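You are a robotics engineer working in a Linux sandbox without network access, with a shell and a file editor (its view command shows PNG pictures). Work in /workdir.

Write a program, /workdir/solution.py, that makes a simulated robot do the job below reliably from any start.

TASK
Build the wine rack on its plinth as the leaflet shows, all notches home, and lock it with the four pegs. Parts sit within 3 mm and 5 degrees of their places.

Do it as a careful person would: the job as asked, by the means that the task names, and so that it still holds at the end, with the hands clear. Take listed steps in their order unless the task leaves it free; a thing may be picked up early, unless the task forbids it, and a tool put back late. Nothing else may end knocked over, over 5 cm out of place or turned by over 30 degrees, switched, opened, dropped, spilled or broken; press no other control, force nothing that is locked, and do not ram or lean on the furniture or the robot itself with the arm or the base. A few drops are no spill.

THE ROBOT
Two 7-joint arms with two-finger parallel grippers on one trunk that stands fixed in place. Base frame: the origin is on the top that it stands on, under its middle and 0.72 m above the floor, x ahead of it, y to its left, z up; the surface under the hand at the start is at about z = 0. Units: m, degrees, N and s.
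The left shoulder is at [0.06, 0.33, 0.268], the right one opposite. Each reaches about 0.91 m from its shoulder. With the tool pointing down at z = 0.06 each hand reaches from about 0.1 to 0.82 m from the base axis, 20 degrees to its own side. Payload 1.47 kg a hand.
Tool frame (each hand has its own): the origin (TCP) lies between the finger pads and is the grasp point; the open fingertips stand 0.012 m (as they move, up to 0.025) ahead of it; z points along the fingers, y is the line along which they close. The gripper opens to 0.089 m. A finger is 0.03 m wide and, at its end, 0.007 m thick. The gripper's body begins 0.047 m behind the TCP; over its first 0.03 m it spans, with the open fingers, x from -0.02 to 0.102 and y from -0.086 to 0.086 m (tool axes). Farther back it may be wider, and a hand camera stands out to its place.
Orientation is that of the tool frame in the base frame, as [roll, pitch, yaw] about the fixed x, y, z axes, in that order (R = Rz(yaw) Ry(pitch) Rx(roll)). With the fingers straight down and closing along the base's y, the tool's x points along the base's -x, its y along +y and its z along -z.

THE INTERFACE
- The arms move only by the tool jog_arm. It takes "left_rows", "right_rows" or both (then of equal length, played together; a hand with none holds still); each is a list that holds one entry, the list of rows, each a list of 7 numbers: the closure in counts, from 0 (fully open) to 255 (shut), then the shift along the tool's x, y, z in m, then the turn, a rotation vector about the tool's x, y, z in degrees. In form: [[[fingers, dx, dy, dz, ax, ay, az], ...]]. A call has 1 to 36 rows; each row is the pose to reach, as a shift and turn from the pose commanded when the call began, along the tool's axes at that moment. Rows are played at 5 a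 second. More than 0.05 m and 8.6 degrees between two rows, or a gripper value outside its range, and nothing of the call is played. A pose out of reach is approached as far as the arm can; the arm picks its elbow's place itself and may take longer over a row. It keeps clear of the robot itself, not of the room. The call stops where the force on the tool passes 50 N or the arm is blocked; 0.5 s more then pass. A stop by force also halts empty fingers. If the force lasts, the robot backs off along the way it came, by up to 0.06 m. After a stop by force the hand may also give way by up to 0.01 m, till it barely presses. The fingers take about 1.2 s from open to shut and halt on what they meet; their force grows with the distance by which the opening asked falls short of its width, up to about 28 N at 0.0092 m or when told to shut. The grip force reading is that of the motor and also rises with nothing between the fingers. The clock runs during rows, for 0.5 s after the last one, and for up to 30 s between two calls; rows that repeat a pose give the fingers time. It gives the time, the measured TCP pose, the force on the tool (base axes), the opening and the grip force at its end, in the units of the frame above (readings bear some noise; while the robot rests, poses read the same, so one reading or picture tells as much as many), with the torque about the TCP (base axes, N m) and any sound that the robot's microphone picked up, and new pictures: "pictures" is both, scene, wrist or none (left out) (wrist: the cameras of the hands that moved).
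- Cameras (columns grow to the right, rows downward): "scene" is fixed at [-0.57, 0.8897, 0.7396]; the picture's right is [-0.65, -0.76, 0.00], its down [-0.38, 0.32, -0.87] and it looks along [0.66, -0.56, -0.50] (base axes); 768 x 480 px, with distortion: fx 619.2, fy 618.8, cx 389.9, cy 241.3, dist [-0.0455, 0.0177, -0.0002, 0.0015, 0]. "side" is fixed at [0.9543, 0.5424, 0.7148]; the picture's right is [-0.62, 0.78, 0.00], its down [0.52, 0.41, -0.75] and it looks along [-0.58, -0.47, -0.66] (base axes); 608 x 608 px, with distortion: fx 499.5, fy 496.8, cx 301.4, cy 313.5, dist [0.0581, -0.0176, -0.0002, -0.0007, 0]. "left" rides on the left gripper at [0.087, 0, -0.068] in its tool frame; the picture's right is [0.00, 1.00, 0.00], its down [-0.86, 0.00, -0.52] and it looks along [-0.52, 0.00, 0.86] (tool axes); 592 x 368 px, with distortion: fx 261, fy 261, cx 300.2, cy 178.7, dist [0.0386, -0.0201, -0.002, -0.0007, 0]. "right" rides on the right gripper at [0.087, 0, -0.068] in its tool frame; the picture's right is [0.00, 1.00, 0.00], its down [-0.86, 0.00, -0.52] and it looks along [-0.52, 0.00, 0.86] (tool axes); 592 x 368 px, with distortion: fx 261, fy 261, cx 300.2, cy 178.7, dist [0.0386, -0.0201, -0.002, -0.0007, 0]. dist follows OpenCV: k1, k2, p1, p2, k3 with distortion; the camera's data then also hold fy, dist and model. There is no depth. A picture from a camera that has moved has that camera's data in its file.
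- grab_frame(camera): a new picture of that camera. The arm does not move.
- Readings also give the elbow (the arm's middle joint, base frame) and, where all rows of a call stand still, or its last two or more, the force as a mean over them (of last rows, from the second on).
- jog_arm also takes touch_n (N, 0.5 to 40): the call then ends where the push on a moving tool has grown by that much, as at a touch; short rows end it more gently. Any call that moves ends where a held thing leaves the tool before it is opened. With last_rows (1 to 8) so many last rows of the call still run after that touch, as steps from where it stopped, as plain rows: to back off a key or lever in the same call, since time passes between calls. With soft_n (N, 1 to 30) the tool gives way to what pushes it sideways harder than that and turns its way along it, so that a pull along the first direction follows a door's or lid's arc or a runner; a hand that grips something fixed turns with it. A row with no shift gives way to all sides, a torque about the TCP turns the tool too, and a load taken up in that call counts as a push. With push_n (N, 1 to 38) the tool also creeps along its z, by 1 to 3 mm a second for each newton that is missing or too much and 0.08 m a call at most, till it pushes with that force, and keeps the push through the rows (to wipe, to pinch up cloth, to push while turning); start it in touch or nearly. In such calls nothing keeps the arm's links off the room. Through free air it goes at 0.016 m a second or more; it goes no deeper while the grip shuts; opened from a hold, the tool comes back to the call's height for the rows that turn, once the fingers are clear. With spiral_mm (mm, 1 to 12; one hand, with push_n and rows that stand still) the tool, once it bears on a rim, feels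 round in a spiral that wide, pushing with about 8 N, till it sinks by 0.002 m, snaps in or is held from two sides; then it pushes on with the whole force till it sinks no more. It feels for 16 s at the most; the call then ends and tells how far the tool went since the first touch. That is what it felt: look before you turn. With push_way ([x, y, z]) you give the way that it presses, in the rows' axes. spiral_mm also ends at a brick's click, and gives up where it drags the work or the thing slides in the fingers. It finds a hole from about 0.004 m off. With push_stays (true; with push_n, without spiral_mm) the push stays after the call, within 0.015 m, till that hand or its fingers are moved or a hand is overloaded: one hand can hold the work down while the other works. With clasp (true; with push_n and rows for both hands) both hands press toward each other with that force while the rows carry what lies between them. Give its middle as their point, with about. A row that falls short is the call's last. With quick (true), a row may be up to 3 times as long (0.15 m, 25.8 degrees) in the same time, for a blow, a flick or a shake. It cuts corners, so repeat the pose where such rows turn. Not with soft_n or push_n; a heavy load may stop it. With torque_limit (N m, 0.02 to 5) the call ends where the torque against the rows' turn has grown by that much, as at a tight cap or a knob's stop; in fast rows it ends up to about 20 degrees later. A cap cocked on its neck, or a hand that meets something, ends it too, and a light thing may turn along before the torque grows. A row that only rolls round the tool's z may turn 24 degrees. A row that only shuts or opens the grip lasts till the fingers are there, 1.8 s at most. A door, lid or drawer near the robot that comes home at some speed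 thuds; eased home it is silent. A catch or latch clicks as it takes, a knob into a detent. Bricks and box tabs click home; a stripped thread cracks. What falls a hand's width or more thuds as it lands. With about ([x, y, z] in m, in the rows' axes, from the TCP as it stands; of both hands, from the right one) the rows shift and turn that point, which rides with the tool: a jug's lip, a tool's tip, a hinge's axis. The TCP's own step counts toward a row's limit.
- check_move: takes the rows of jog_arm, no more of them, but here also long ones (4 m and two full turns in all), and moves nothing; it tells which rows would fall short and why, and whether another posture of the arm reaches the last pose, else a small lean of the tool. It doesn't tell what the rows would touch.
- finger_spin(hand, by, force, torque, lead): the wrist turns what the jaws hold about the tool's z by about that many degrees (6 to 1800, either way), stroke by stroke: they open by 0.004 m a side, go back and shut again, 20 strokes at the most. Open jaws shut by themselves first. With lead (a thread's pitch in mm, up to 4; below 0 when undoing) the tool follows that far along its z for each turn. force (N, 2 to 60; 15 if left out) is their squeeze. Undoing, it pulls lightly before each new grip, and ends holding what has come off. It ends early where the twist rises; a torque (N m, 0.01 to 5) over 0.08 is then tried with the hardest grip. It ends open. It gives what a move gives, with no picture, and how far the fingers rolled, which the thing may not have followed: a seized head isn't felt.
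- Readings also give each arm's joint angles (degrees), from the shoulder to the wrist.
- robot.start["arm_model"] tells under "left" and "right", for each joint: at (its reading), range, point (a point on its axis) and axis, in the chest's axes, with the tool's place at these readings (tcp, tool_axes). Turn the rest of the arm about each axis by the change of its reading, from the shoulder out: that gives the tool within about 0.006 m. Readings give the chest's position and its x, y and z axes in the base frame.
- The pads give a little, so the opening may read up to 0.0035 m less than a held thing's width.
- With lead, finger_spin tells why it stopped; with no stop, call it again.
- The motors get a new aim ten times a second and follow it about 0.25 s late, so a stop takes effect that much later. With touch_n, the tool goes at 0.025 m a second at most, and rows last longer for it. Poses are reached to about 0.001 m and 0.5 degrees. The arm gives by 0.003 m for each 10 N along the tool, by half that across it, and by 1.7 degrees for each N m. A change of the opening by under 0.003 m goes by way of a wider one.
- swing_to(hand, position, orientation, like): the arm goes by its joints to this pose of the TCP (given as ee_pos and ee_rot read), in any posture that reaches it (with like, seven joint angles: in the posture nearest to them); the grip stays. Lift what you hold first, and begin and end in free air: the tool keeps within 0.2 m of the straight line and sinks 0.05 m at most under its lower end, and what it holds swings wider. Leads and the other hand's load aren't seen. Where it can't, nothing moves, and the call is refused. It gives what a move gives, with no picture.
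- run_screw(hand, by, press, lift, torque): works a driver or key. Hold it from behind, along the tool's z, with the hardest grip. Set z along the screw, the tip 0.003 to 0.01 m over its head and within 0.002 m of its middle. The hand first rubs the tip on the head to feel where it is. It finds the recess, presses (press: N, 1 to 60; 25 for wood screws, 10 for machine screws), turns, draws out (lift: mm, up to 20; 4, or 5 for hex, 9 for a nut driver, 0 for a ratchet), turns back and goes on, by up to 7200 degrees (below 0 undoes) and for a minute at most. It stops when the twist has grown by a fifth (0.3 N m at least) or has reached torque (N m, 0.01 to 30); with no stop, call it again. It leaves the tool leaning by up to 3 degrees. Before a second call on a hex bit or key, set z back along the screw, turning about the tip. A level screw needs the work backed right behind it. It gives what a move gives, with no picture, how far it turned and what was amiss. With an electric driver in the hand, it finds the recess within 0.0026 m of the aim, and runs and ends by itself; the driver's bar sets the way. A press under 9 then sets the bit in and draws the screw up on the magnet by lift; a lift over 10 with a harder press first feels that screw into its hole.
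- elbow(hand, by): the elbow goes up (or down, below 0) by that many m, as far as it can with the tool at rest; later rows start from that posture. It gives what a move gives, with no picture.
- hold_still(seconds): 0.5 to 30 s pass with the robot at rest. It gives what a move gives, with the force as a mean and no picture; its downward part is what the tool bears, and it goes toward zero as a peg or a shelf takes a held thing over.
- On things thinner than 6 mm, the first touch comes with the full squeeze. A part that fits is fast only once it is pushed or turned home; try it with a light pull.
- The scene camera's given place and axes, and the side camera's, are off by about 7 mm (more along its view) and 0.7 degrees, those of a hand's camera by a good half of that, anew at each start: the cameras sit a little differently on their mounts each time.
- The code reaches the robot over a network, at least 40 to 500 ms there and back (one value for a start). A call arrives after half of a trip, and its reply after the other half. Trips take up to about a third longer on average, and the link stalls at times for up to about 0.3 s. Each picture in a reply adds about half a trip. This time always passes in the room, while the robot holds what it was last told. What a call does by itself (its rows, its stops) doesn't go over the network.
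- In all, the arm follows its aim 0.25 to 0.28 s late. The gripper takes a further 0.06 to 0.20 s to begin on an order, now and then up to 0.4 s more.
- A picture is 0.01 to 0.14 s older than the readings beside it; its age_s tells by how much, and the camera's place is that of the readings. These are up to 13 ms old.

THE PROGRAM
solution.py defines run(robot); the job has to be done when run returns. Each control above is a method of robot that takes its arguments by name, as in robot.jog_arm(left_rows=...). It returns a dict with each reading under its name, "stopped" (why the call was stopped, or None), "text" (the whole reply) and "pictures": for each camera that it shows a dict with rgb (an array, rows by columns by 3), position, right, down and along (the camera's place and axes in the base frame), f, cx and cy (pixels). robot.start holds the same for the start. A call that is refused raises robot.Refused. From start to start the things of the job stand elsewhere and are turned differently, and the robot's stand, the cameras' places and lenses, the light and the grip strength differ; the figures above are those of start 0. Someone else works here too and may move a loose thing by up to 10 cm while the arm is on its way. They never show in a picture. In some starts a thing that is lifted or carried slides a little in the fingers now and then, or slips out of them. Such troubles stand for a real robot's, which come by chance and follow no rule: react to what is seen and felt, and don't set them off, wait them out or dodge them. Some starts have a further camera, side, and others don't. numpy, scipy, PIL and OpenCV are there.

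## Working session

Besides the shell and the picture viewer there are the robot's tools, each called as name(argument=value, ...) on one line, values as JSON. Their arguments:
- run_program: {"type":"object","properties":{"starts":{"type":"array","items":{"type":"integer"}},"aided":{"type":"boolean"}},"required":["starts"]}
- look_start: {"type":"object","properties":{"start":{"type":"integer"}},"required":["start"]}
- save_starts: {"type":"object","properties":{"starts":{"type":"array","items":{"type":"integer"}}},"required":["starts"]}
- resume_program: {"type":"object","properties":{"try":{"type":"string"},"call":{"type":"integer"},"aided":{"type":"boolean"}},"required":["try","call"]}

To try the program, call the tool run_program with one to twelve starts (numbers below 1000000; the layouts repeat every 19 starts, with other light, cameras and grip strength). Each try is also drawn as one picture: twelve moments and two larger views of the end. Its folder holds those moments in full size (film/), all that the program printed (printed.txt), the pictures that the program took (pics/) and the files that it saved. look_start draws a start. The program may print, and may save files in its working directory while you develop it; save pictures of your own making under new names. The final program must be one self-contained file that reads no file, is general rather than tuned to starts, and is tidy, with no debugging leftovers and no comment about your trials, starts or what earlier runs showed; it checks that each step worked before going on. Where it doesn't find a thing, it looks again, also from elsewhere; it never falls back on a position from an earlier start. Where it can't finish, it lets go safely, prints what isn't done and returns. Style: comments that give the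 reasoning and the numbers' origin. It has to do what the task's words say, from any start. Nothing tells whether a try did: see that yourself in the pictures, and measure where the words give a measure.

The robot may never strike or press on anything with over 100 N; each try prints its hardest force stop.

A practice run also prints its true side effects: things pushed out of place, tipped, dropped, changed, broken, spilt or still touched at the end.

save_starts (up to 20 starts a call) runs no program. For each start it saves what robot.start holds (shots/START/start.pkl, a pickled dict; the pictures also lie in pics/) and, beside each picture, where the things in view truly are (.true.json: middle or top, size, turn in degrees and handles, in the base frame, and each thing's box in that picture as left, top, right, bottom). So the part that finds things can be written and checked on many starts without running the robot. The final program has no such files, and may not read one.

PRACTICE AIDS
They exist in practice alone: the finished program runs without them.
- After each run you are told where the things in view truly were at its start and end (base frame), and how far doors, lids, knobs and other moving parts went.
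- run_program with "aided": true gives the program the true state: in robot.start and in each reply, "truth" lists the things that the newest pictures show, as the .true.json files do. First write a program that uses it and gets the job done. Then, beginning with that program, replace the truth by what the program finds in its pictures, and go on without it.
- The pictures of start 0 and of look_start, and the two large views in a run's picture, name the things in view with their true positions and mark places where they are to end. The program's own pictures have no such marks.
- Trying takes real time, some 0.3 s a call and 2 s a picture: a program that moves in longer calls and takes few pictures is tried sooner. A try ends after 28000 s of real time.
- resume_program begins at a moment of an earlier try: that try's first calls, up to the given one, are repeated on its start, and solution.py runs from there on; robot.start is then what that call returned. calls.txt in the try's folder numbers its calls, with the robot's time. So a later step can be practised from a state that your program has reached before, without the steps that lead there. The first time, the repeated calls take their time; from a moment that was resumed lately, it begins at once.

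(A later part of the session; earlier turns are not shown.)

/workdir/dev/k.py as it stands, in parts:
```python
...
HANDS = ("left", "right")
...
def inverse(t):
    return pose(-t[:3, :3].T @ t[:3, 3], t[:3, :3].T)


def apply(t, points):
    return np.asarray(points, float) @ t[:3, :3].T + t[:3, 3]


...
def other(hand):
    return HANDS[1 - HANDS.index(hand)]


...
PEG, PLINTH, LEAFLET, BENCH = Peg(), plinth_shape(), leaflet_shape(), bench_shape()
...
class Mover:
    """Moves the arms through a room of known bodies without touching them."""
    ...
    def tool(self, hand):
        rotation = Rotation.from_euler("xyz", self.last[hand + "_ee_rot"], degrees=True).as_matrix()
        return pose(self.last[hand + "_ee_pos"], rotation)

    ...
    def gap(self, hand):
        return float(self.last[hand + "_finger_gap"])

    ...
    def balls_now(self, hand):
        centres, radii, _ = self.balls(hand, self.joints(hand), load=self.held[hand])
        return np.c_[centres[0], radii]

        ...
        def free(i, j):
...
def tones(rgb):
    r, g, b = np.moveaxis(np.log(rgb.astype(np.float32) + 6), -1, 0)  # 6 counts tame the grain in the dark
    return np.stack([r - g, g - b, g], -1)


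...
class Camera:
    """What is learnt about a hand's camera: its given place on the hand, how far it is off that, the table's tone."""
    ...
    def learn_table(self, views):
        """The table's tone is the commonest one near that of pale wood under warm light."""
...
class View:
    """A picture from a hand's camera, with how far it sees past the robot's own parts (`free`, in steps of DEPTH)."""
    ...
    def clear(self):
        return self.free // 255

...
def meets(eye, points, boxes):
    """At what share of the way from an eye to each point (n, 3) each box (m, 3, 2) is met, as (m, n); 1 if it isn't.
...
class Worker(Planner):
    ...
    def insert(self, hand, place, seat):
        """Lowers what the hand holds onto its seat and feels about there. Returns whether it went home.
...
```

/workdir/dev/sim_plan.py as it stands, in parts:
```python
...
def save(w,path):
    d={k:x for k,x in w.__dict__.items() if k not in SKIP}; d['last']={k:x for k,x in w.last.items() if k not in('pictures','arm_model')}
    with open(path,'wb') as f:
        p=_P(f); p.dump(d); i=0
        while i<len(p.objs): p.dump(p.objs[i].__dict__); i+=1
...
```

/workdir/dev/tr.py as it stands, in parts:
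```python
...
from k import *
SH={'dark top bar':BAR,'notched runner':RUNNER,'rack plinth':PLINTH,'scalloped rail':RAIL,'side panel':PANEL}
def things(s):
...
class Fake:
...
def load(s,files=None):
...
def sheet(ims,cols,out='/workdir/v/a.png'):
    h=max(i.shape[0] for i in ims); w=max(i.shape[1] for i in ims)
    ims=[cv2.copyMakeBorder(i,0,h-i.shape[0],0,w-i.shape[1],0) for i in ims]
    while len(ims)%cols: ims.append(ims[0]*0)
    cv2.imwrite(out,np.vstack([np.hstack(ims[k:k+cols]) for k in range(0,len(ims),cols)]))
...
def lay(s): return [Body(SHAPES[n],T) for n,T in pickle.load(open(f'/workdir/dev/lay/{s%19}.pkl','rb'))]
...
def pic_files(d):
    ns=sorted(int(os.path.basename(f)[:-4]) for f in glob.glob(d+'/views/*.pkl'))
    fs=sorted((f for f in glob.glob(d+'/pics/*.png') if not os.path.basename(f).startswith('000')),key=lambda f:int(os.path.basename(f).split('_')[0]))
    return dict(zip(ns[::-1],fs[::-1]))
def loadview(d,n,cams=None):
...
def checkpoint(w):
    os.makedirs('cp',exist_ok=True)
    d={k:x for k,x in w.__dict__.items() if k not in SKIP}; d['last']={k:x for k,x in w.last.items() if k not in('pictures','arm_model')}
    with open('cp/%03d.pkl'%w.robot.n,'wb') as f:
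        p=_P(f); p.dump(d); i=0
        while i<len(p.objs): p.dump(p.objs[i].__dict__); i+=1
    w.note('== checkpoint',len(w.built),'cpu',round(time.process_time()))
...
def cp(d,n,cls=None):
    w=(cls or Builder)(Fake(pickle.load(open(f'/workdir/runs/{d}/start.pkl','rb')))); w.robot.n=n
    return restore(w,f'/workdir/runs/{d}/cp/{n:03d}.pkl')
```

View /workdir/v/a.png

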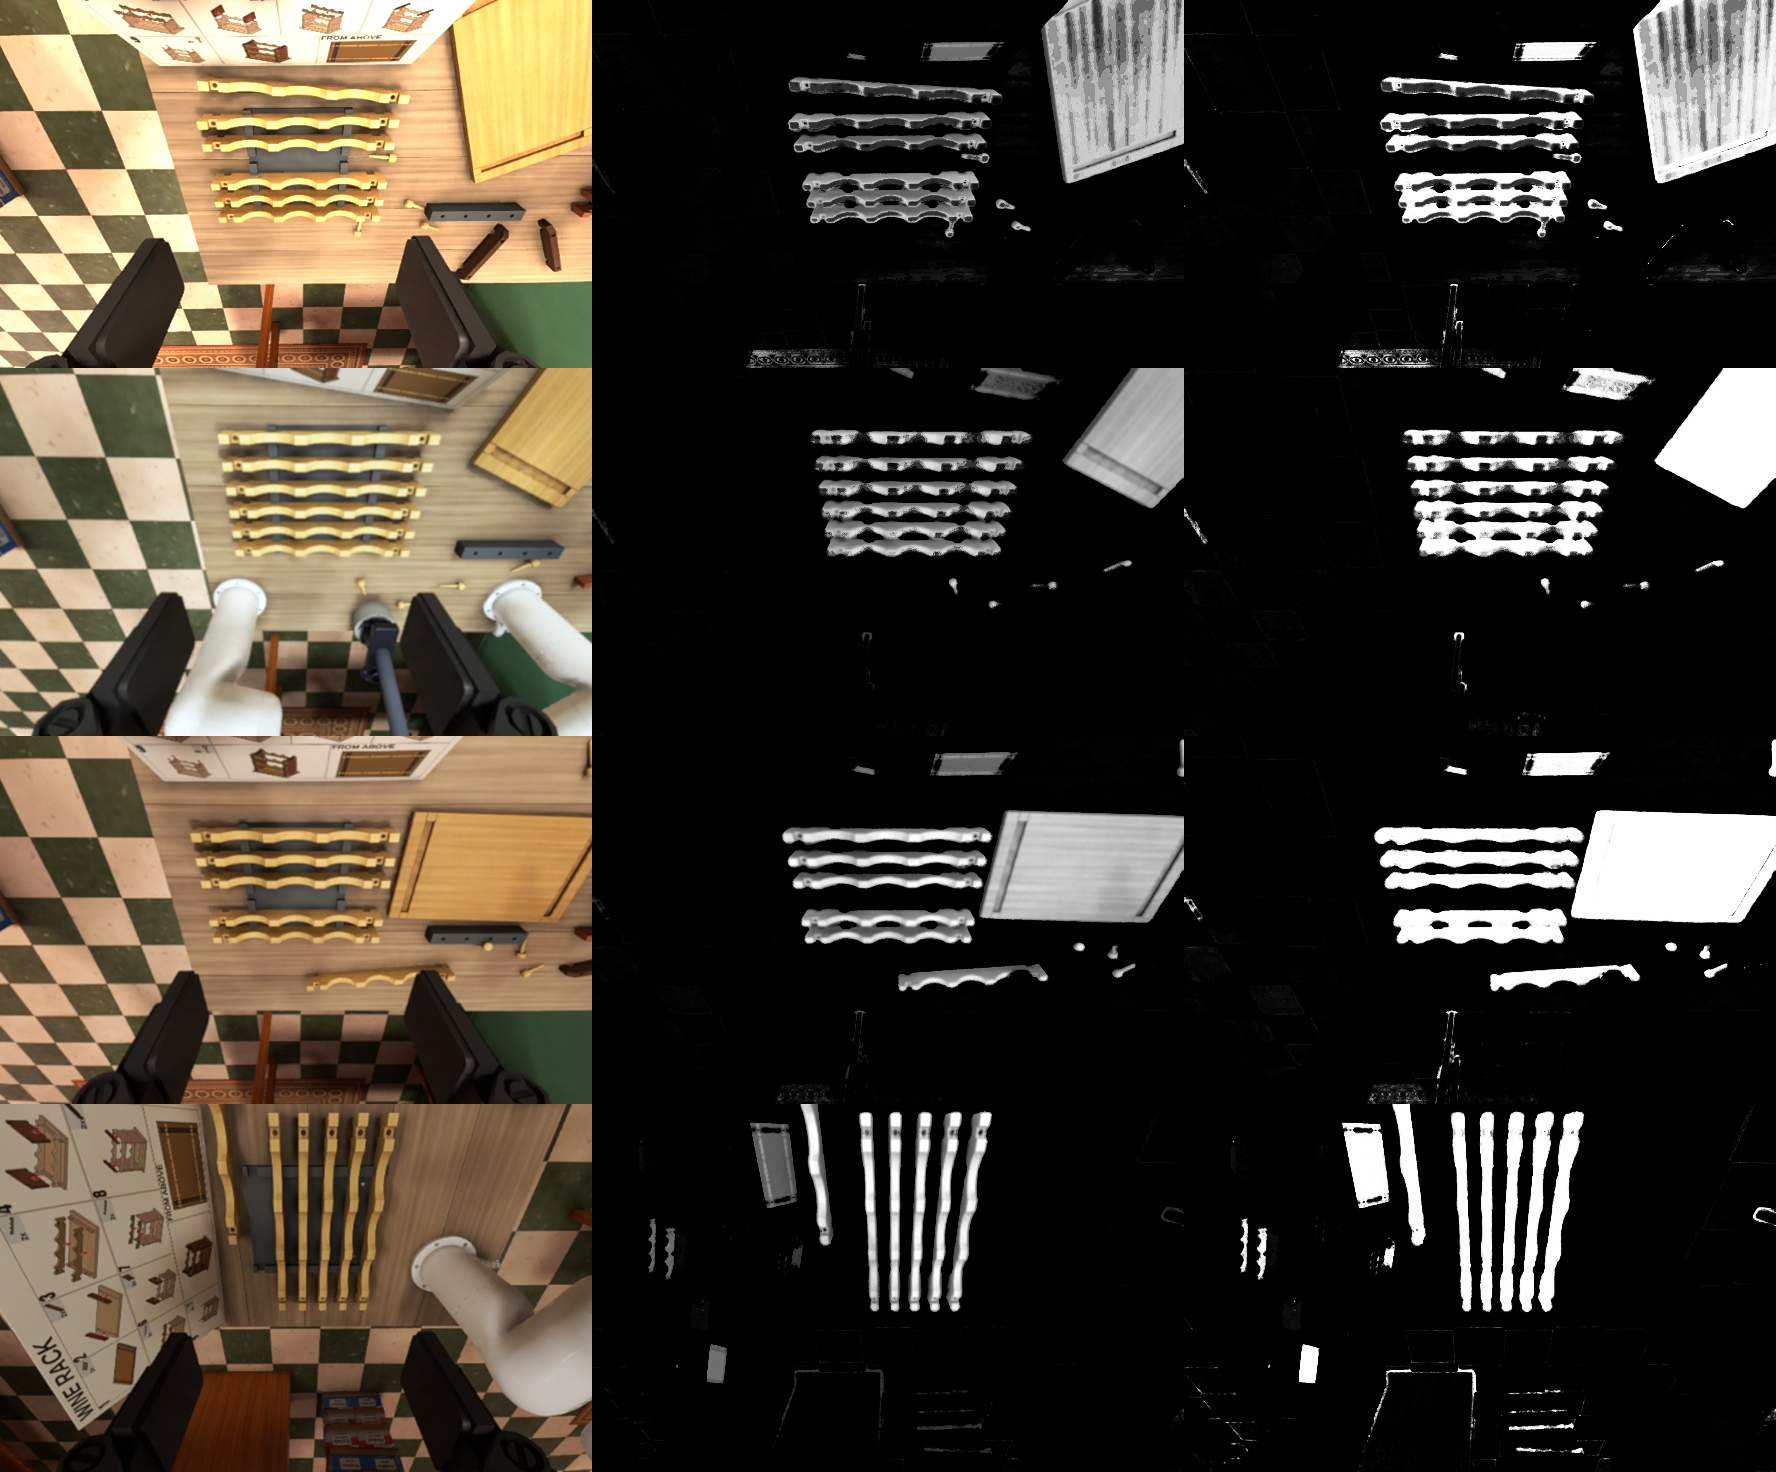

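```bash
cd /workdir && cat > dev/colours.py <<'E'
# gathers pixels of known materials from the surveys of logged runs
import sys,glob,os,pickle; sys.path.insert(0,'dev')
from tr import *
def labels(view,bodies):
    size=view.free.shape[::-1]
    px=np.indices(np.array(size[::-1])//2).reshape(2,-1).T[:,None,::-1]*2+0.5
    lens=np.vstack([np.c_[np.diag(view.focal),view.centre],Z])
    rays=cv2.undistortPoints(px,lens,np.array(view.dist,float))[:,0]
    ends=apply(view.pose,2*np.c_[rays,np.ones(len(rays))]); share=np.ones(len(ends)); lab=np.full(len(ends),-1)
    for i,b in enumerate(bodies):
        line=apply(inverse(b.pose),np.vstack([view.eye,ends]))
        boxes=b.shape.boxes[:1] if b.shape is BENCH else b.shape.boxes
        near=np.flatnonzero(meets(line[0],line[1:],b.shape.bounds[None])[0]<share)
        met=meets(line[0],line[1:][near],b.shape.boxes); m=met.min(0); w=met.argmin(0)
        hit=m<share[near]; lab[near[hit]]=i if b.shape is not BENCH else np.where(w[hit]==0,i,np.where(w[hit]==1,-2,-1)); share[near]=np.minimum(share[near],m)
    P=view.eye+share[:,None]*(ends-view.eye)
    return lab.reshape(size[1]//2,-1),P.reshape(size[1]//2,-1,3)
out={}
for d in sorted(glob.glob('runs/02[278]_start*')):
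    cps=sorted(glob.glob(d+'/cp/*.pkl'))
    if not cps or not os.path.exists(d+'/views'): continue
    n=int(os.path.basename(cps[0])[:-4]); s=int(d.split('start')[1])
    if min(pic_files(d))>20: continue
    w=cp(d[5:],n); B=[b for b in w.bodies if b.shape.colour]
    ns=[k for k in sorted(pic_files(d)) if k<=n]; ns=ns[::max(1,len(ns)//20)]
    V=[loadview(d,k,w.cameras) for k in ns]
    for v in V:
        lab,P=labels(v,B); rgb=(v.smooth[::2,::2]/256).astype(np.float32); ok=v.clear[::2,::2]>0
        for i,b in list(enumerate(B))+[(-2,None)]:
            m=cv2.erode(np.uint8((lab==i)&ok),np.ones((3,3) if b is not None and b.shape is not BENCH else (9,9)))>0
            if m.any():
                k=np.flatnonzero(m); k=k[np.random.permutation(len(k))[:1500 if b is not None and b.shape is BENCH else 200]]
                out.setdefault((s,v.hand,b.shape.name if b else 'partition'),[]).append(np.c_[rgb.reshape(-1,3)[k],P.reshape(-1,3)[k],np.full(len(k),v.n)])
    for h in HANDS: out[(s,h,'tone')]=[w.cameras[h].table[None]]
    print(d,flush=True)
pickle.dump({k:np.vstack(v) for k,v in out.items()},open('dev/colours.pkl','wb'))
E
time python3 dev/colours.py | wc -l
```

```text
36
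real	2m33.075s
user	2m30.024s
sys	0m2.341s
```

save_starts(starts=[5000,5001,5002,5003,5004,5005,5006,5007,5008,5009,5010,5011,5012,5013,5014,5015,5016,5017,5018,5019])

```text
shots/5000: start.pkl, pics/000_scene.true.json, pics/000_right.true.json, pics/000_left.true.json, pics/000_side.true.json
shots/5001: start.pkl, pics/000_scene.true.json, pics/000_right.true.json, pics/000_left.true.json, pics/000_side.true.json
shots/5002: start.pkl, pics/000_scene.true.json, pics/000_right.true.json, pics/000_left.true.json, pics/000_side.true.json
shots/5003: start.pkl, pics/000_scene.true.json, pics/000_right.true.json, pics/000_left.true.json, pics/000_side.true.json
shots/5004: start.pkl, pics/000_scene.true.json, pics/000_right.true.json, pics/000_left.true.json, pics/000_side.true.json
shots/5005: start.pkl, pics/000_scene.true.json, pics/000_right.true.json, pics/000_left.true.json, pics/000_side.true.json
shots/5006: start.pkl, pics/000_scene.true.json, pics/000_right.true.json, pics/000_left.true.json, pics/000_side.true.json
shots/5007: start.pkl, pics/000_scene.true.json, pics/000_right.true.json, pics/000_left.true.json, pics/000_side.true.json
shots/5008: start.pkl, pics/000_scene.true.json, pics/000_right.true.json, pics/000_left.true.json, pics/000_side.true.json
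shots/5009: start.pkl, pics/000_scene.true.json, pics/000_right.true.json, pics/000_left.true.json, pics/000_side.true.json
shots/5010: start.pkl, pics/000_scene.true.json, pics/000_right.true.json, pics/000_left.true.json, pics/000_side.true.json
shots/5011: start.pkl, pics/000_scene.true.json, pics/000_right.true.json, pics/000_left.true.json, pics/000_side.true.json
shots/5012: start.pkl, pics/000_scene.true.json, pics/000_right.true.json, pics/000_left.true.json, pics/000_side.true.json
shots/5013: start.pkl, pics/000_scene.true.json, pics/000_right.true.json, pics/000_left.true.json, pics/000_side.true.json
shots/5014: start.pkl, pics/000_scene.true.json, pics/000_right.true.json, pics/000_left.true.json, pics/000_side.true.json
shots/5015: start.pkl, pics/000_scene.true.json, pics/000_right.true.json, pics/000_left.true.json, pics/000_side.true.json
shots/5016: start.pkl, pics/000_scene.true.json, pics/000_right.true.json, pics/000_left.true.json, pics/000_side.true.json
shots/5017: start.pkl, pics/000_scene.true.json, pics/000_right.true.json, pics/000_left.true.json, pics/000_side.true.json
shots/5018: start.pkl, pics/000_scene.true.json, pics/000_right.true.json, pics/000_left.true.json, pics/000_side.true.json
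shots/5019: start.pkl, pics/000_scene.true.json, pics/000_right.true.json, pics/000_left.true.json, pics/000_side.true.json
```

```bash
cd /workdir && python3 - <<'E'
import sys,pickle; sys.path.insert(0,'dev')
from tr import *
C=pickle.load(open('dev/colours.pkl','rb'))
keys=sorted({k[:2] for k in C},key=lambda k:C[(*k,'tone')][0,2])
def med(k,name,top=False):
    A=C.get((*k,name))
    if A is None: return np.zeros(3),np.zeros(3)
    if top: A=A[A[:,1]>np.percentile(A[:,1],80)]
    return np.median(A[:,:3],0),np.median(tones(A[:,:3]),0)
np.set_printoptions(precision=2,suppress=True,linewidth=200)
for k in keys[::3]+keys[-12:]:
    t=C[(*k,'tone')][0]
    b,bt=med(k,'bench'); r,rt=med(k,'rail',True); p,pt=med(k,'plinth'); pa,pat=med(k,'side panel',True)
    print(k[0],k[1][0],t,'true',bt-t,'| table',b.round(),'rail',r.round(),rt-t,'plinth',p.round(),pt-t,'panel',pat-t)
ims=[]
for s in range(5000,5020):
    st=pickle.load(open(f'shots/{s}/start.pkl','rb'))
    for h in HANDS:
        im=cv2.resize(st['pictures'][h]['rgb'][...,::-1],None,fx=0.35,fy=0.35,interpolation=cv2.INTER_AREA); cv2.putText(im,str(s),(2,12),0,0.4,(255,0,0),1); ims.append(im)
sheet(ims,8)
E
```

```text
82 l [0.24 0.34 4.31] true [ 0.    0.01 -0.07] | table [82. 64. 43.] rail [147. 117.  63.] [-0.02  0.24  0.49] plinth [129.  89.  45.] [0.11 0.27 0.24] panel [ 0.44  0.16 -0.43]
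91 r [0.26 0.3  4.55] true [0. 0. 0.] | table [117.  89.  64.] rail [217. 171.  96.] [-0.03  0.25  0.62] plinth [160. 108.  60.] [0.11 0.25 0.19] panel [ 0.42  0.16 -0.17]
48 r [0.25 0.3  4.61] true [-0.   -0.    0.01] | table [123.  95.  69.] rail [216. 175. 102.] [-0.05  0.22  0.59] plinth [167. 119.  66.] [0.08 0.26 0.22] panel [ 0.36  0.11 -0.08]
43 l [0.26 0.25 4.65] true [-0.   -0.    0.05] | table [136. 104.  80.] rail [229. 182. 110.] [-0.04  0.23  0.59] plinth [177. 123.  70.] [0.1  0.27 0.21] panel [ 0.55  0.34 -0.97]
85 r [0.31 0.34 4.67] true [-0.   -0.    0.05] | table [147. 106.  74.] rail [218. 168.  93.] [-0.06  0.22  0.49] plinth [184. 126.  64.] [0.06 0.28 0.22] panel [ 0.57  0.36 -1.07]
41 l [0.18 0.26 4.7 ] true [ 0.  0. -0.] | table [126. 104.  79.] rail [211. 179. 111.] [-0.02  0.2   0.51] plinth [171. 131.  75.] [0.08 0.27 0.21] panel [ 0.46  0.22 -0.53]
51 r [0.2  0.34 4.71] true [-0.01 -0.01  0.12] | table [146. 119.  84.] rail [215. 187. 113.] [-0.07  0.15  0.56] plinth [180. 140.  75.] [0.05 0.25 0.28] panel [ 0.35  0.1  -0.11]
57 r [0.16 0.22 4.73] true [-0.   -0.01  0.06] | table [135. 115.  92.] rail [225. 193. 122.] [-0.01  0.22  0.56] plinth [184. 140.  85.] [0.11 0.25 0.25] panel [ 0.42  0.14 -0.16]
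35 l [0.24 0.25 4.74] true [ 0.    0.   -0.06] | table [131. 102.  78.] rail [223. 177. 105.] [-0.02  0.24  0.47] plinth [181. 125.  73.] [0.11 0.26 0.13] panel [ 0.43  0.15 -0.53]
87 l [0.21 0.28 4.76] true [-0.  0.  0.] | table [139. 112.  83.] rail [209. 176. 106.] [-0.04  0.2   0.44] plinth [179. 136.  77.] [0.06 0.25 0.19] panel [ 0.42  0.14 -0.38]
81 l [0.26 0.32 4.77] true [-0.   -0.    0.08] | table [160. 122.  88.] rail [240. 195. 115.] [-0.07  0.2   0.53] plinth [198. 142.  76.] [0.07 0.27 0.23] panel [ 0.41  0.17 -0.34]
79 r [0.21 0.28 4.79] true [0.   0.   0.01] | table [144. 116.  86.] rail [229. 193. 116.] [-0.04  0.21  0.5 ] plinth [190. 143.  81.] [0.07 0.25 0.22] panel [ 0.38  0.11 -0.22]
79 l [0.22 0.26 4.8 ] true [-0.  0.  0.] | table [145. 116.  87.] rail [231. 193. 118.] [-0.04  0.21  0.49] plinth [193. 144.  82.] [0.07 0.27 0.21] panel [ 0.46  0.23 -0.75]
42 r [0.24 0.33 4.81] true [-0.   -0.    0.06] | table [159. 124.  87.] rail [217. 178. 104.] [-0.05  0.18  0.41] plinth [200. 148.  78.] [0.05 0.27 0.23] panel [ 0.32  0.1  -0.03]
62 r [0.22 0.29 4.82] true [-0.   -0.    0.05] | table [156. 124.  92.] rail [242. 203. 122.] [-0.05  0.2   0.52] plinth [198. 146.  81.] [0.08 0.26 0.2 ] panel [ 0.38  0.11 -0.18]
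46 l [0.24 0.35 4.82] true [ 0.    0.   -0.04] | table [147. 114.  78.] rail [237. 191. 105.] [-0.03  0.23  0.46] plinth [196. 138.  72.] [0.1  0.26 0.15] panel [ 0.42  0.15 -0.45]
40 l [0.19 0.3  4.86] true [ 0.  0. -0.] | table [149. 122.  89.] rail [236. 202. 118.] [-0.04  0.23  0.48] plinth [185. 139.  75.] [0.1  0.27 0.12] panel [ 0.53  0.31 -0.88]
41 r [0.14 0.25 4.87] true [ 0.    0.   -0.01] | table [143. 123.  95.] rail [233. 203. 125.] [-0.01  0.22  0.47] plinth [190. 151.  88.] [0.08 0.26 0.18] panel [ 0.39  0.12 -0.25]
52 r [0.22 0.3  4.89] true [-0.    0.    0.04] | table [166. 132.  96.] rail [251. 210. 122.] [-0.05  0.22  0.48] plinth [213. 159.  85.] [0.07 0.28 0.21] panel [ 0.54  0.31 -1.09]
77 l [0.19 0.3  4.92] true [-0.   -0.    0.01] | table [161. 131.  96.] rail [233. 204. 128.] [-0.06  0.16  0.43] plinth [205. 161.  91.] [0.05 0.24 0.2 ] panel [ 0.42  0.14 -0.38]
90 l [0.22 0.3  4.93] true [-0.   -0.   -0.01] | table [165. 130.  96.] rail [254. 230. 141.] [-0.13  0.17  0.54] plinth [209. 160.  89.] [0.04 0.25 0.19] panel [ 0.36  0.1  -0.28]
33 l [0.2  0.26 4.99] true [-0.   -0.    0.02] | table [176. 144. 110.] rail [242. 216. 146.] [-0.09  0.12  0.42] plinth [216. 171. 102.] [0.03 0.24 0.19] panel [ 0.39  0.13 -0.31]
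55 r [0.15 0.25 5.03] true [0.   0.   0.01] | table [173. 147. 113.] rail [243. 223. 162.] [-0.07  0.07  0.41] plinth [215. 176. 106.] [0.05 0.24 0.18] panel [ 0.3   0.11 -0.11]
54 r [0.2  0.29 5.14] true [-0.    0.    0.01] | table [205. 167. 123.] rail [255. 230. 152.] [-0.1   0.11  0.32] plinth [238. 185. 104.] [0.05 0.26 0.11] panel [ 0.59  0.31 -1.  ]
90 l [0.22 0.3  4.93] true [-0.   -0.   -0.01] | table [165. 130.  96.] rail [254. 230. 141.] [-0.13  0.17  0.54] plinth [209. 160.  89.] [0.04 0.25 0.19] panel [ 0.36  0.1  -0.28]
56 l [0.24 0.31 4.94] true [0.   0.   0.01] | table [175. 135.  98.] rail [227. 180. 106.] [-0.01  0.21  0.28] plinth [215. 156.  85.] [0.07 0.26 0.14] panel [ 0.32  0.1  -0.07]
76 r [0.22 0.34 4.96] true [-0.02 -0.01  0.06] | table [179. 145. 102.] rail [254. 230. 151.] [-0.13  0.07  0.5 ] plinth [218. 170.  91.] [0.02 0.25 0.21] panel [ 0.35  0.14 -0.16]
33 l [0.2  0.26 4.99] true [-0.   -0.    0.02] | table [176. 144. 110.] rail [242. 216. 146.] [-0.09  0.12  0.42] plinth [216. 171. 102.] [0.03 0.24 0.19] panel [ 0.39  0.13 -0.31]
76 l [0.2  0.32 4.99] true [-0.02 -0.    0.08] | table [184. 153. 110.] rail [252. 232. 155.] [-0.12  0.07  0.49] plinth [217. 173.  94.] [0.03 0.26 0.2 ] panel [ 0.53  0.32 -0.98]
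47 r [0.19 0.28 5.02] true [-0.   -0.    0.06] | table [187. 154. 115.] rail [255. 233. 143.] [-0.1   0.19  0.46] plinth [225. 172.  96.] [0.07 0.27 0.16] panel [ 0.54  0.31 -0.92]
55 r [0.15 0.25 5.03] true [0.   0.   0.01] | table [173. 147. 113.] rail [243. 223. 162.] [-0.07  0.07  0.41] plinth [215. 176. 106.] [0.05 0.24 0.18] panel [ 0.3   0.11 -0.11]
54 l [0.21 0.26 5.03] true [-0.01 -0.    0.05] | table [189. 155. 118.] rail [251. 223. 150.] [-0.09  0.12  0.4 ] plinth [233. 185. 109.] [0.02 0.24 0.22] panel [ 0.41  0.15 -0.36]
55 l [0.1  0.22 5.12] true [-0.01 -0.    0.02] | table [181. 164. 131.] rail [246. 240. 183.] [-0.08  0.05  0.39] plinth [215. 184. 110.] [0.06 0.26 0.13] panel [ 0.45  0.21 -0.66]
54 r [0.2  0.29 5.14] true [-0.    0.    0.01] | table [205. 167. 123.] rail [255. 230. 152.] [-0.1   0.11  0.32] plinth [238. 185. 104.] [0.05 0.26 0.11] panel [ 0.59  0.31 -1.  ]
90 r [0.26 0.32 5.14] true [-0.01 -0.    0.06] | table [226. 176. 126.] rail [255. 254. 155.] [-0.25  0.16  0.42] plinth [254. 202. 108.] [-0.03  0.27  0.19] panel [ 0.54  0.32 -1.03]
88 l [0.22 0.28 5.23] true [-0.07 -0.01  0.18] | table [254. 217. 163.] rail [255. 255. 205.] [-0.22 -0.07  0.33] plinth [255. 249. 143.] [-0.2   0.22  0.31] panel [ 0.26  0.1  -0.15]
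```

View /workdir/v/a.png

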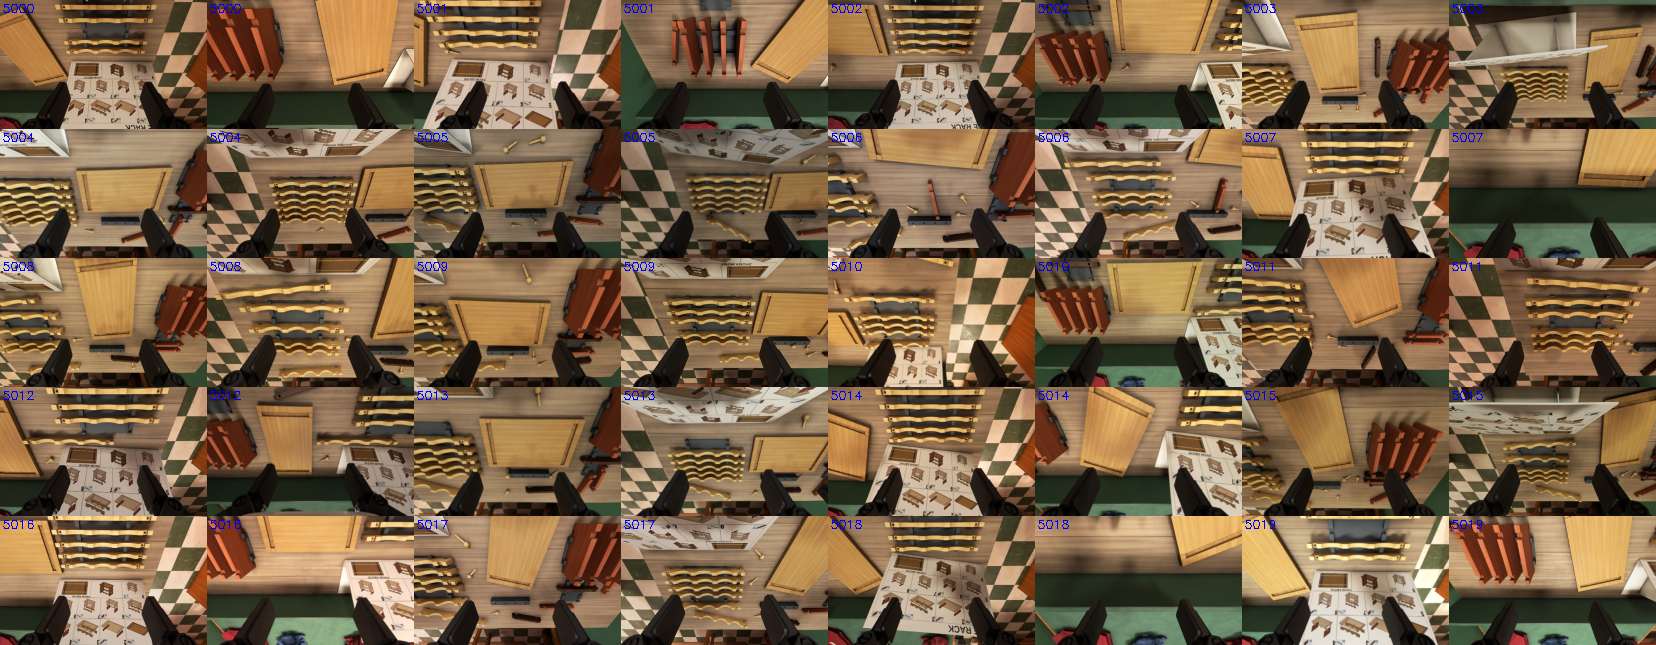

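save_starts(starts=[5020,5021,5022,5023,5024,5025,5026,5027,5028,5029,5030,5031,5032,5033,5034,5035,5036,5037,5038,5039])

```text
shots/5020: start.pkl, pics/000_scene.true.json, pics/000_right.true.json, pics/000_left.true.json, pics/000_side.true.json
shots/5021: start.pkl, pics/000_scene.true.json, pics/000_right.true.json, pics/000_left.true.json, pics/000_side.true.json
shots/5022: start.pkl, pics/000_scene.true.json, pics/000_right.true.json, pics/000_left.true.json, pics/000_side.true.json
shots/5023: start.pkl, pics/000_scene.true.json, pics/000_right.true.json, pics/000_left.true.json, pics/000_side.true.json
shots/5024: start.pkl, pics/000_scene.true.json, pics/000_right.true.json, pics/000_left.true.json, pics/000_side.true.json
shots/5025: start.pkl, pics/000_scene.true.json, pics/000_right.true.json, pics/000_left.true.json, pics/000_side.true.json
shots/5026: start.pkl, pics/000_scene.true.json, pics/000_right.true.json, pics/000_left.true.json, pics/000_side.true.json
shots/5027: start.pkl, pics/000_scene.true.json, pics/000_right.true.json, pics/000_left.true.json, pics/000_side.true.json
shots/5028: start.pkl, pics/000_scene.true.json, pics/000_right.true.json, pics/000_left.true.json, pics/000_side.true.json
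shots/5029: start.pkl, pics/000_scene.true.json, pics/000_right.true.json, pics/000_left.true.json, pics/000_side.true.json
shots/5030: start.pkl, pics/000_scene.true.json, pics/000_right.true.json, pics/000_left.true.json, pics/000_side.true.json
shots/5031: start.pkl, pics/000_scene.true.json, pics/000_right.true.json, pics/000_left.true.json, pics/000_side.true.json
shots/5032: start.pkl, pics/000_scene.true.json, pics/000_right.true.json, pics/000_left.true.json, pics/000_side.true.json
shots/5033: start.pkl, pics/000_scene.true.json, pics/000_right.true.json, pics/000_left.true.json, pics/000_side.true.json
shots/5034: start.pkl, pics/000_scene.true.json, pics/000_right.true.json, pics/000_left.true.json, pics/000_side.true.json
shots/5035: start.pkl, pics/000_scene.true.json, pics/000_right.true.json, pics/000_left.true.json, pics/000_side.true.json
shots/5036: start.pkl, pics/000_scene.true.json, pics/000_right.true.json, pics/000_left.true.json, pics/000_side.true.json
shots/5037: start.pkl, pics/000_scene.true.json, pics/000_right.true.json, pics/000_left.true.json, pics/000_side.true.json
shots/5038: start.pkl, pics/000_scene.true.json, pics/000_right.true.json, pics/000_left.true.json, pics/000_side.true.json
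shots/5039: start.pkl, pics/000_scene.true.json, pics/000_right.true.json, pics/000_left.true.json, pics/000_side.true.json
```

save_starts(starts=[5040,5041,5042,5043,5044,5045,5046,5047,5048,5049,5050,5051,5052,5053,5054,5055,5056,5057,5058,5059])

```text
shots/5040: start.pkl, pics/000_scene.true.json, pics/000_right.true.json, pics/000_left.true.json, pics/000_side.true.json
shots/5041: start.pkl, pics/000_scene.true.json, pics/000_right.true.json, pics/000_left.true.json, pics/000_side.true.json
shots/5042: start.pkl, pics/000_scene.true.json, pics/000_right.true.json, pics/000_left.true.json, pics/000_side.true.json
shots/5043: start.pkl, pics/000_scene.true.json, pics/000_right.true.json, pics/000_left.true.json, pics/000_side.true.json
shots/5044: start.pkl, pics/000_scene.true.json, pics/000_right.true.json, pics/000_left.true.json, pics/000_side.true.json
shots/5045: start.pkl, pics/000_scene.true.json, pics/000_right.true.json, pics/000_left.true.json, pics/000_side.true.json
shots/5046: start.pkl, pics/000_scene.true.json, pics/000_right.true.json, pics/000_left.true.json, pics/000_side.true.json
shots/5047: start.pkl, pics/000_scene.true.json, pics/000_right.true.json, pics/000_left.true.json, pics/000_side.true.json
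shots/5048: start.pkl, pics/000_scene.true.json, pics/000_right.true.json, pics/000_left.true.json, pics/000_side.true.json
shots/5049: start.pkl, pics/000_scene.true.json, pics/000_right.true.json, pics/000_left.true.json, pics/000_side.true.json
shots/5050: start.pkl, pics/000_scene.true.json, pics/000_right.true.json, pics/000_left.true.json, pics/000_side.true.json
shots/5051: start.pkl, pics/000_scene.true.json, pics/000_right.true.json, pics/000_left.true.json, pics/000_side.true.json
shots/5052: start.pkl, pics/000_scene.true.json, pics/000_right.true.json, pics/000_left.true.json, pics/000_side.true.json
shots/5053: start.pkl, pics/000_scene.true.json, pics/000_right.true.json, pics/000_left.true.json, pics/000_side.true.json
shots/5054: start.pkl, pics/000_scene.true.json, pics/000_right.true.json, pics/000_left.true.json, pics/000_side.true.json
shots/5055: start.pkl, pics/000_scene.true.json, pics/000_right.true.json, pics/000_left.true.json, pics/000_side.true.json
shots/5056: start.pkl, pics/000_scene.true.json, pics/000_right.true.json, pics/000_left.true.json, pics/000_side.true.json
shots/5057: start.pkl, pics/000_scene.true.json, pics/000_right.true.json, pics/000_left.true.json, pics/000_side.true.json
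shots/5058: start.pkl, pics/000_scene.true.json, pics/000_right.true.json, pics/000_left.true.json, pics/000_side.true.json
shots/5059: start.pkl, pics/000_scene.true.json, pics/000_right.true.json, pics/000_left.true.json, pics/000_side.true.json
```

save_starts(starts=[5060,5061,5062,5063,5064,5065,5066,5067,5068,5069,5070,5071,5072,5073,5074,5075,5076,5077,5078,5079])

```text
shots/5060: start.pkl, pics/000_scene.true.json, pics/000_right.true.json, pics/000_left.true.json, pics/000_side.true.json
shots/5061: start.pkl, pics/000_scene.true.json, pics/000_right.true.json, pics/000_left.true.json, pics/000_side.true.json
shots/5062: start.pkl, pics/000_scene.true.json, pics/000_right.true.json, pics/000_left.true.json, pics/000_side.true.json
shots/5063: start.pkl, pics/000_scene.true.json, pics/000_right.true.json, pics/000_left.true.json, pics/000_side.true.json
shots/5064: start.pkl, pics/000_scene.true.json, pics/000_right.true.json, pics/000_left.true.json, pics/000_side.true.json
shots/5065: start.pkl, pics/000_scene.true.json, pics/000_right.true.json, pics/000_left.true.json, pics/000_side.true.json
shots/5066: start.pkl, pics/000_scene.true.json, pics/000_right.true.json, pics/000_left.true.json, pics/000_side.true.json
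shots/5067: start.pkl, pics/000_scene.true.json, pics/000_right.true.json, pics/000_left.true.json, pics/000_side.true.json
shots/5068: start.pkl, pics/000_scene.true.json, pics/000_right.true.json, pics/000_left.true.json, pics/000_side.true.json
shots/5069: start.pkl, pics/000_scene.true.json, pics/000_right.true.json, pics/000_left.true.json, pics/000_side.true.json
shots/5070: start.pkl, pics/000_scene.true.json, pics/000_right.true.json, pics/000_left.true.json, pics/000_side.true.json
shots/5071: start.pkl, pics/000_scene.true.json, pics/000_right.true.json, pics/000_left.true.json, pics/000_side.true.json
shots/5072: start.pkl, pics/000_scene.true.json, pics/000_right.true.json, pics/000_left.true.json, pics/000_side.true.json
shots/5073: start.pkl, pics/000_scene.true.json, pics/000_right.true.json, pics/000_left.true.json, pics/000_side.true.json
shots/5074: start.pkl, pics/000_scene.true.json, pics/000_right.true.json, pics/000_left.true.json, pics/000_side.true.json
shots/5075: start.pkl, pics/000_scene.true.json, pics/000_right.true.json, pics/000_left.true.json, pics/000_side.true.json
shots/5076: start.pkl, pics/000_scene.true.json, pics/000_right.true.json, pics/000_left.true.json, pics/000_side.true.json
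start 5077: the simulator could not run this start; take another
shots/5078: start.pkl, pics/000_scene.true.json, pics/000_right.true.json, pics/000_left.true.json, pics/000_side.true.json
shots/5079: start.pkl, pics/000_scene.true.json, pics/000_right.true.json, pics/000_left.true.json, pics/000_side.true.json
```

save_starts(starts=[5080,5081,5082,5083,5084,5085,5086,5087,5088,5089,5090,5091,5092,5093,5094,5095,5096,5097,5098,5099])

```text
shots/5080: start.pkl, pics/000_scene.true.json, pics/000_right.true.json, pics/000_left.true.json, pics/000_side.true.json
shots/5081: start.pkl, pics/000_scene.true.json, pics/000_right.true.json, pics/000_left.true.json, pics/000_side.true.json
shots/5082: start.pkl, pics/000_scene.true.json, pics/000_right.true.json, pics/000_left.true.json, pics/000_side.true.json
shots/5083: start.pkl, pics/000_scene.true.json, pics/000_right.true.json, pics/000_left.true.json, pics/000_side.true.json
shots/5084: start.pkl, pics/000_scene.true.json, pics/000_right.true.json, pics/000_left.true.json, pics/000_side.true.json
shots/5085: start.pkl, pics/000_scene.true.json, pics/000_right.true.json, pics/000_left.true.json, pics/000_side.true.json
shots/5086: start.pkl, pics/000_scene.true.json, pics/000_right.true.json, pics/000_left.true.json, pics/000_side.true.json
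shots/5087: start.pkl, pics/000_scene.true.json, pics/000_right.true.json, pics/000_left.true.json, pics/000_side.true.json
shots/5088: start.pkl, pics/000_scene.true.json, pics/000_right.true.json, pics/000_left.true.json, pics/000_side.true.json
shots/5089: start.pkl, pics/000_scene.true.json, pics/000_right.true.json, pics/000_left.true.json, pics/000_side.true.json
shots/5090: start.pkl, pics/000_scene.true.json, pics/000_right.true.json, pics/000_left.true.json, pics/000_side.true.json
shots/5091: start.pkl, pics/000_scene.true.json, pics/000_right.true.json, pics/000_left.true.json, pics/000_side.true.json
shots/5092: start.pkl, pics/000_scene.true.json, pics/000_right.true.json, pics/000_left.true.json, pics/000_side.true.json
shots/5093: start.pkl, pics/000_scene.true.json, pics/000_right.true.json, pics/000_left.true.json, pics/000_side.true.json
shots/5094: start.pkl, pics/000_scene.true.json, pics/000_right.true.json, pics/000_left.true.json, pics/000_side.true.json
shots/5095: start.pkl, pics/000_scene.true.json, pics/000_right.true.json, pics/000_left.true.json, pics/000_side.true.json
shots/5096: start.pkl, pics/000_scene.true.json, pics/000_right.true.json, pics/000_left.true.json, pics/000_side.true.json
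shots/5097: start.pkl, pics/000_scene.true.json, pics/000_right.true.json, pics/000_left.true.json, pics/000_side.true.json
shots/5098: start.pkl, pics/000_scene.true.json, pics/000_right.true.json, pics/000_left.true.json, pics/000_side.true.json
shots/5099: start.pkl, pics/000_scene.true.json, pics/000_right.true.json, pics/000_left.true.json, pics/000_side.true.json
```

```bash
cd /workdir && cat > dev/colours2.py <<'E'
import sys,glob,os,pickle; sys.path.insert(0,'dev')
from tr import *
exec(open('dev/colours.py').read().split('out={}')[0].split('from tr import *')[1])
rows=[]; out={}
for s in sorted(int(d.split('/')[1]) for d in glob.glob('shots/5???')):
    st=pickle.load(open(f'shots/{s}/start.pkl','rb')); m=Mover(Fake(st)); B=lay(s)
    for h in HANDS:
        cam=Camera(); v=View(st['pictures'][h],cam,m.tool(h),m.gap(h),np.vstack([m.trunk,m.balls_now(other(h))]))
        lab,P=labels(v,B); rgb=(v.smooth[::2,::2]/256).astype(np.float32); ok=v.clear[::2,::2]>0
        i=[b.shape for b in B].index(BENCH); k=cv2.erode(np.uint8((lab==i)&ok),np.ones((7,7)))>0
        try: cam.learn_table([v]); t=cam.table
        except Trouble: t=np.zeros(3)
        g=cv2.cvtColor(st['pictures'][h]['rgb'],cv2.COLOR_RGB2GRAY).astype(np.float32)
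        noise=np.median(abs(g-cv2.GaussianBlur(g,(0,0),1)))
        sharp=np.percentile(abs(cv2.Laplacian(cv2.GaussianBlur(g,(0,0),0.7),-1)),99)/np.percentile(cv2.magnitude(cv2.Sobel(g,-1,1,0),cv2.Sobel(g,-1,0,1)),99)
        rows.append((s,h=='left',*np.median(tones(rgb[k]),0),*t,*np.median(rgb[k],0),noise,sharp*100))
R=np.array(rows); np.save('dev/tones.npy',R); np.set_printoptions(precision=2,suppress=True,linewidth=200)
print(np.percentile(R[:,2:],[0,2,10,50,90,98,100],axis=0))
for c in (2,3,4,11,12):
    o=np.argsort(R[:,c]); print(c); print(R[np.r_[o[:2],o[-(8 if c==4 else 2):]]])
e=abs(R[:,2:4]-R[:,5:7]).max(1); print('bad',R[e>0.05])
E
python3 dev/colours2.py
```

```text
[[  0.1    0.14   3.96   0.1    0.14   4.35  62.46  46.38  33.76   0.51   6.53]
 [  0.14   0.19   4.53   0.14   0.19   4.52 109.12  87.12  61.34   0.55   6.78]
 [  0.17   0.22   4.65   0.17   0.22   4.62 125.    98.71  72.17   0.67   7.3 ]
 [  0.22   0.28   4.82   0.21   0.28   4.78 148.75 118.23  88.33   0.9    8.62]
 [  0.26   0.33   4.99   0.26   0.33   4.94 174.23 140.6  107.41   1.08   9.94]
 [  0.29   0.36   5.11   0.3    0.36   5.08 192.91 159.44 121.24   1.18  10.4 ]
 [  0.31   0.38   5.13   0.31   0.38   5.13 206.71 163.46 125.68   1.25  10.47]]
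2
[[5098.      1.      0.1     0.2     4.91    0.1     0.2     4.83  144.75  129.3   104.52    0.99    9.19]
 [5024.      1.      0.12    0.22    5.11    0.12    0.22    5.08  181.09  160.39  125.68    0.96    7.28]
 [5050.      0.      0.3     0.31    4.79    0.3     0.31    4.77  157.46  114.6    82.67    0.85   10.2 ]
 [5074.      1.      0.31    0.32    4.92    0.31    0.32    4.87  181.7   131.19   93.38    1.18    9.72]]
3
[[5057.      1.      0.2     0.14    4.85    0.2     0.14    4.86  150.75  121.42  104.44    0.95    8.04]
 [5073.      1.      0.16    0.18    4.77    0.16    0.18    4.78  132.97  112.16   92.83    0.88    8.83]
 [5037.      1.      0.26    0.38    4.78    0.26    0.38    4.75  148.87  113.3    75.43    0.95   10.44]
 [5037.      0.      0.26    0.38    4.48    0.26    0.38    4.44  109.45   82.31   53.8     0.51    8.09]]
4
[[5079.      0.      0.27    0.28    3.96    0.2     0.2     4.97   62.46   46.38   33.76    0.7     7.3 ]
 [5041.      0.      0.23    0.3     4.17    0.21    0.26    4.76   74.08   58.87   42.95    0.88    7.4 ]
 [5021.      0.      0.14    0.22    5.09    0.14    0.22    5.09  180.76  156.65  123.99    0.74   10.17]
 [5060.      0.      0.15    0.26    5.09    0.15    0.24    4.85  183.25  156.84  121.18    0.82    6.75]
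 [5016.      0.      0.23    0.28    5.1     0.24    0.28    5.06  201.14  157.7   118.36    0.79    8.18]
 [5021.      1.      0.19    0.25    5.11    0.18    0.25    5.13  194.13  159.38  122.16    0.92    8.26]
 [5024.      1.      0.12    0.22    5.11    0.12    0.22    5.08  181.09  160.39  125.68    0.96    7.28]
 [5019.      1.      0.15    0.24    5.12    0.15    0.24    5.11  187.29  160.8   124.42    0.92    7.12]
 [5019.      0.      0.17    0.27    5.12    0.18    0.27    5.1   192.6   161.47  121.11    0.73    8.46]
 [5048.      0.      0.23    0.34    5.13    0.25    0.35    4.94  206.71  163.46  114.91    0.78    9.86]]
11
[[5037.      0.      0.26    0.38    4.48    0.26    0.38    4.44  109.45   82.31   53.8     0.51    8.09]
 [5064.      0.      0.23    0.3     4.6     0.23    0.3     4.59  119.48   93.33   67.29    0.53    9.4 ]
 [5042.      0.      0.2     0.27    4.92    0.2     0.27    4.88  162.65  131.07   98.49    1.23    9.19]
 [5070.      0.      0.21    0.29    4.96    0.21    0.28    4.92  170.19  136.09  101.      1.25    9.52]]
12
[[5013.      1.      0.19    0.26    4.82    0.18    0.26    4.77  143.86  118.18   89.19    0.78    6.53]
 [5070.      1.      0.3     0.33    4.8     0.3     0.33    4.75  157.8   115.14   80.85    0.79    6.6 ]
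 [5059.      0.      0.21    0.25    4.78    0.21    0.25    4.78  141.51  113.43   86.63    0.87   10.45]
 [5002.      0.      0.19    0.28    4.81    0.19    0.28    4.81  142.    116.2    86.58    0.86   10.47]]
bad [[5079.      0.      0.27    0.28    3.96    0.2     0.2     4.97   62.46   46.38   33.76    0.7     7.3 ]]
```

```bash
cd /workdir && python3 - <<'E'
import sys,pickle; sys.path.insert(0,'dev')
from tr import *
C=pickle.load(open('dev/colours.pkl','rb'))
for k in [(88,'left'),(88,'right'),(90,'right'),(55,'left'),(82,'left'),(91,'left')]:
    A=C[(*k,'plinth')]; print(k,[(int(n),int(np.median(A[A[:,6]==n,2]))) for n in np.unique(A[:,6])])
ims=[]
for d in ('028_start88',):
    P=pic_files('runs/'+d); ns=[n for n in sorted(P) if n<60]
    for n in ns[:18]:
        im=cv2.resize(cv2.imread(P[n]),None,fx=0.5,fy=0.5,interpolation=cv2.INTER_AREA); cv2.putText(im,os.path.basename(P[n]),(2,12),0,0.4,(255,0,0),1); ims.append(im)
sheet(ims,6)
E
```

```text
(88, 'left') [(3, 156), (8, 161), (12, 160), (37, 132), (43, 150), (56, 139), (62, 143), (67, 132), (84, 134), (92, 143), (97, 128), (104, 118)]
(88, 'right') [(16, 81), (20, 88), (25, 89), (32, 98), (48, 87), (74, 90), (80, 88), (114, 69)]
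(90, 'right') [(16, 102), (20, 109), (32, 126), (49, 102), (81, 107), (116, 115)]
(55, 'left') [(3, 112), (8, 104), (12, 96), (25, 25), (56, 122), (126, 117), (135, 114)]
(82, 'left') [(3, 47), (8, 44), (10, 47), (12, 46), (14, 45), (38, 42), (40, 51), (43, 43), (46, 46), (49, 33), (54, 46), (56, 42)]
(91, 'left') [(3, 49), (8, 49), (12, 52), (14, 46), (24, 15), (33, 59), (36, 59), (57, 50), (62, 56), (64, 56)]
```

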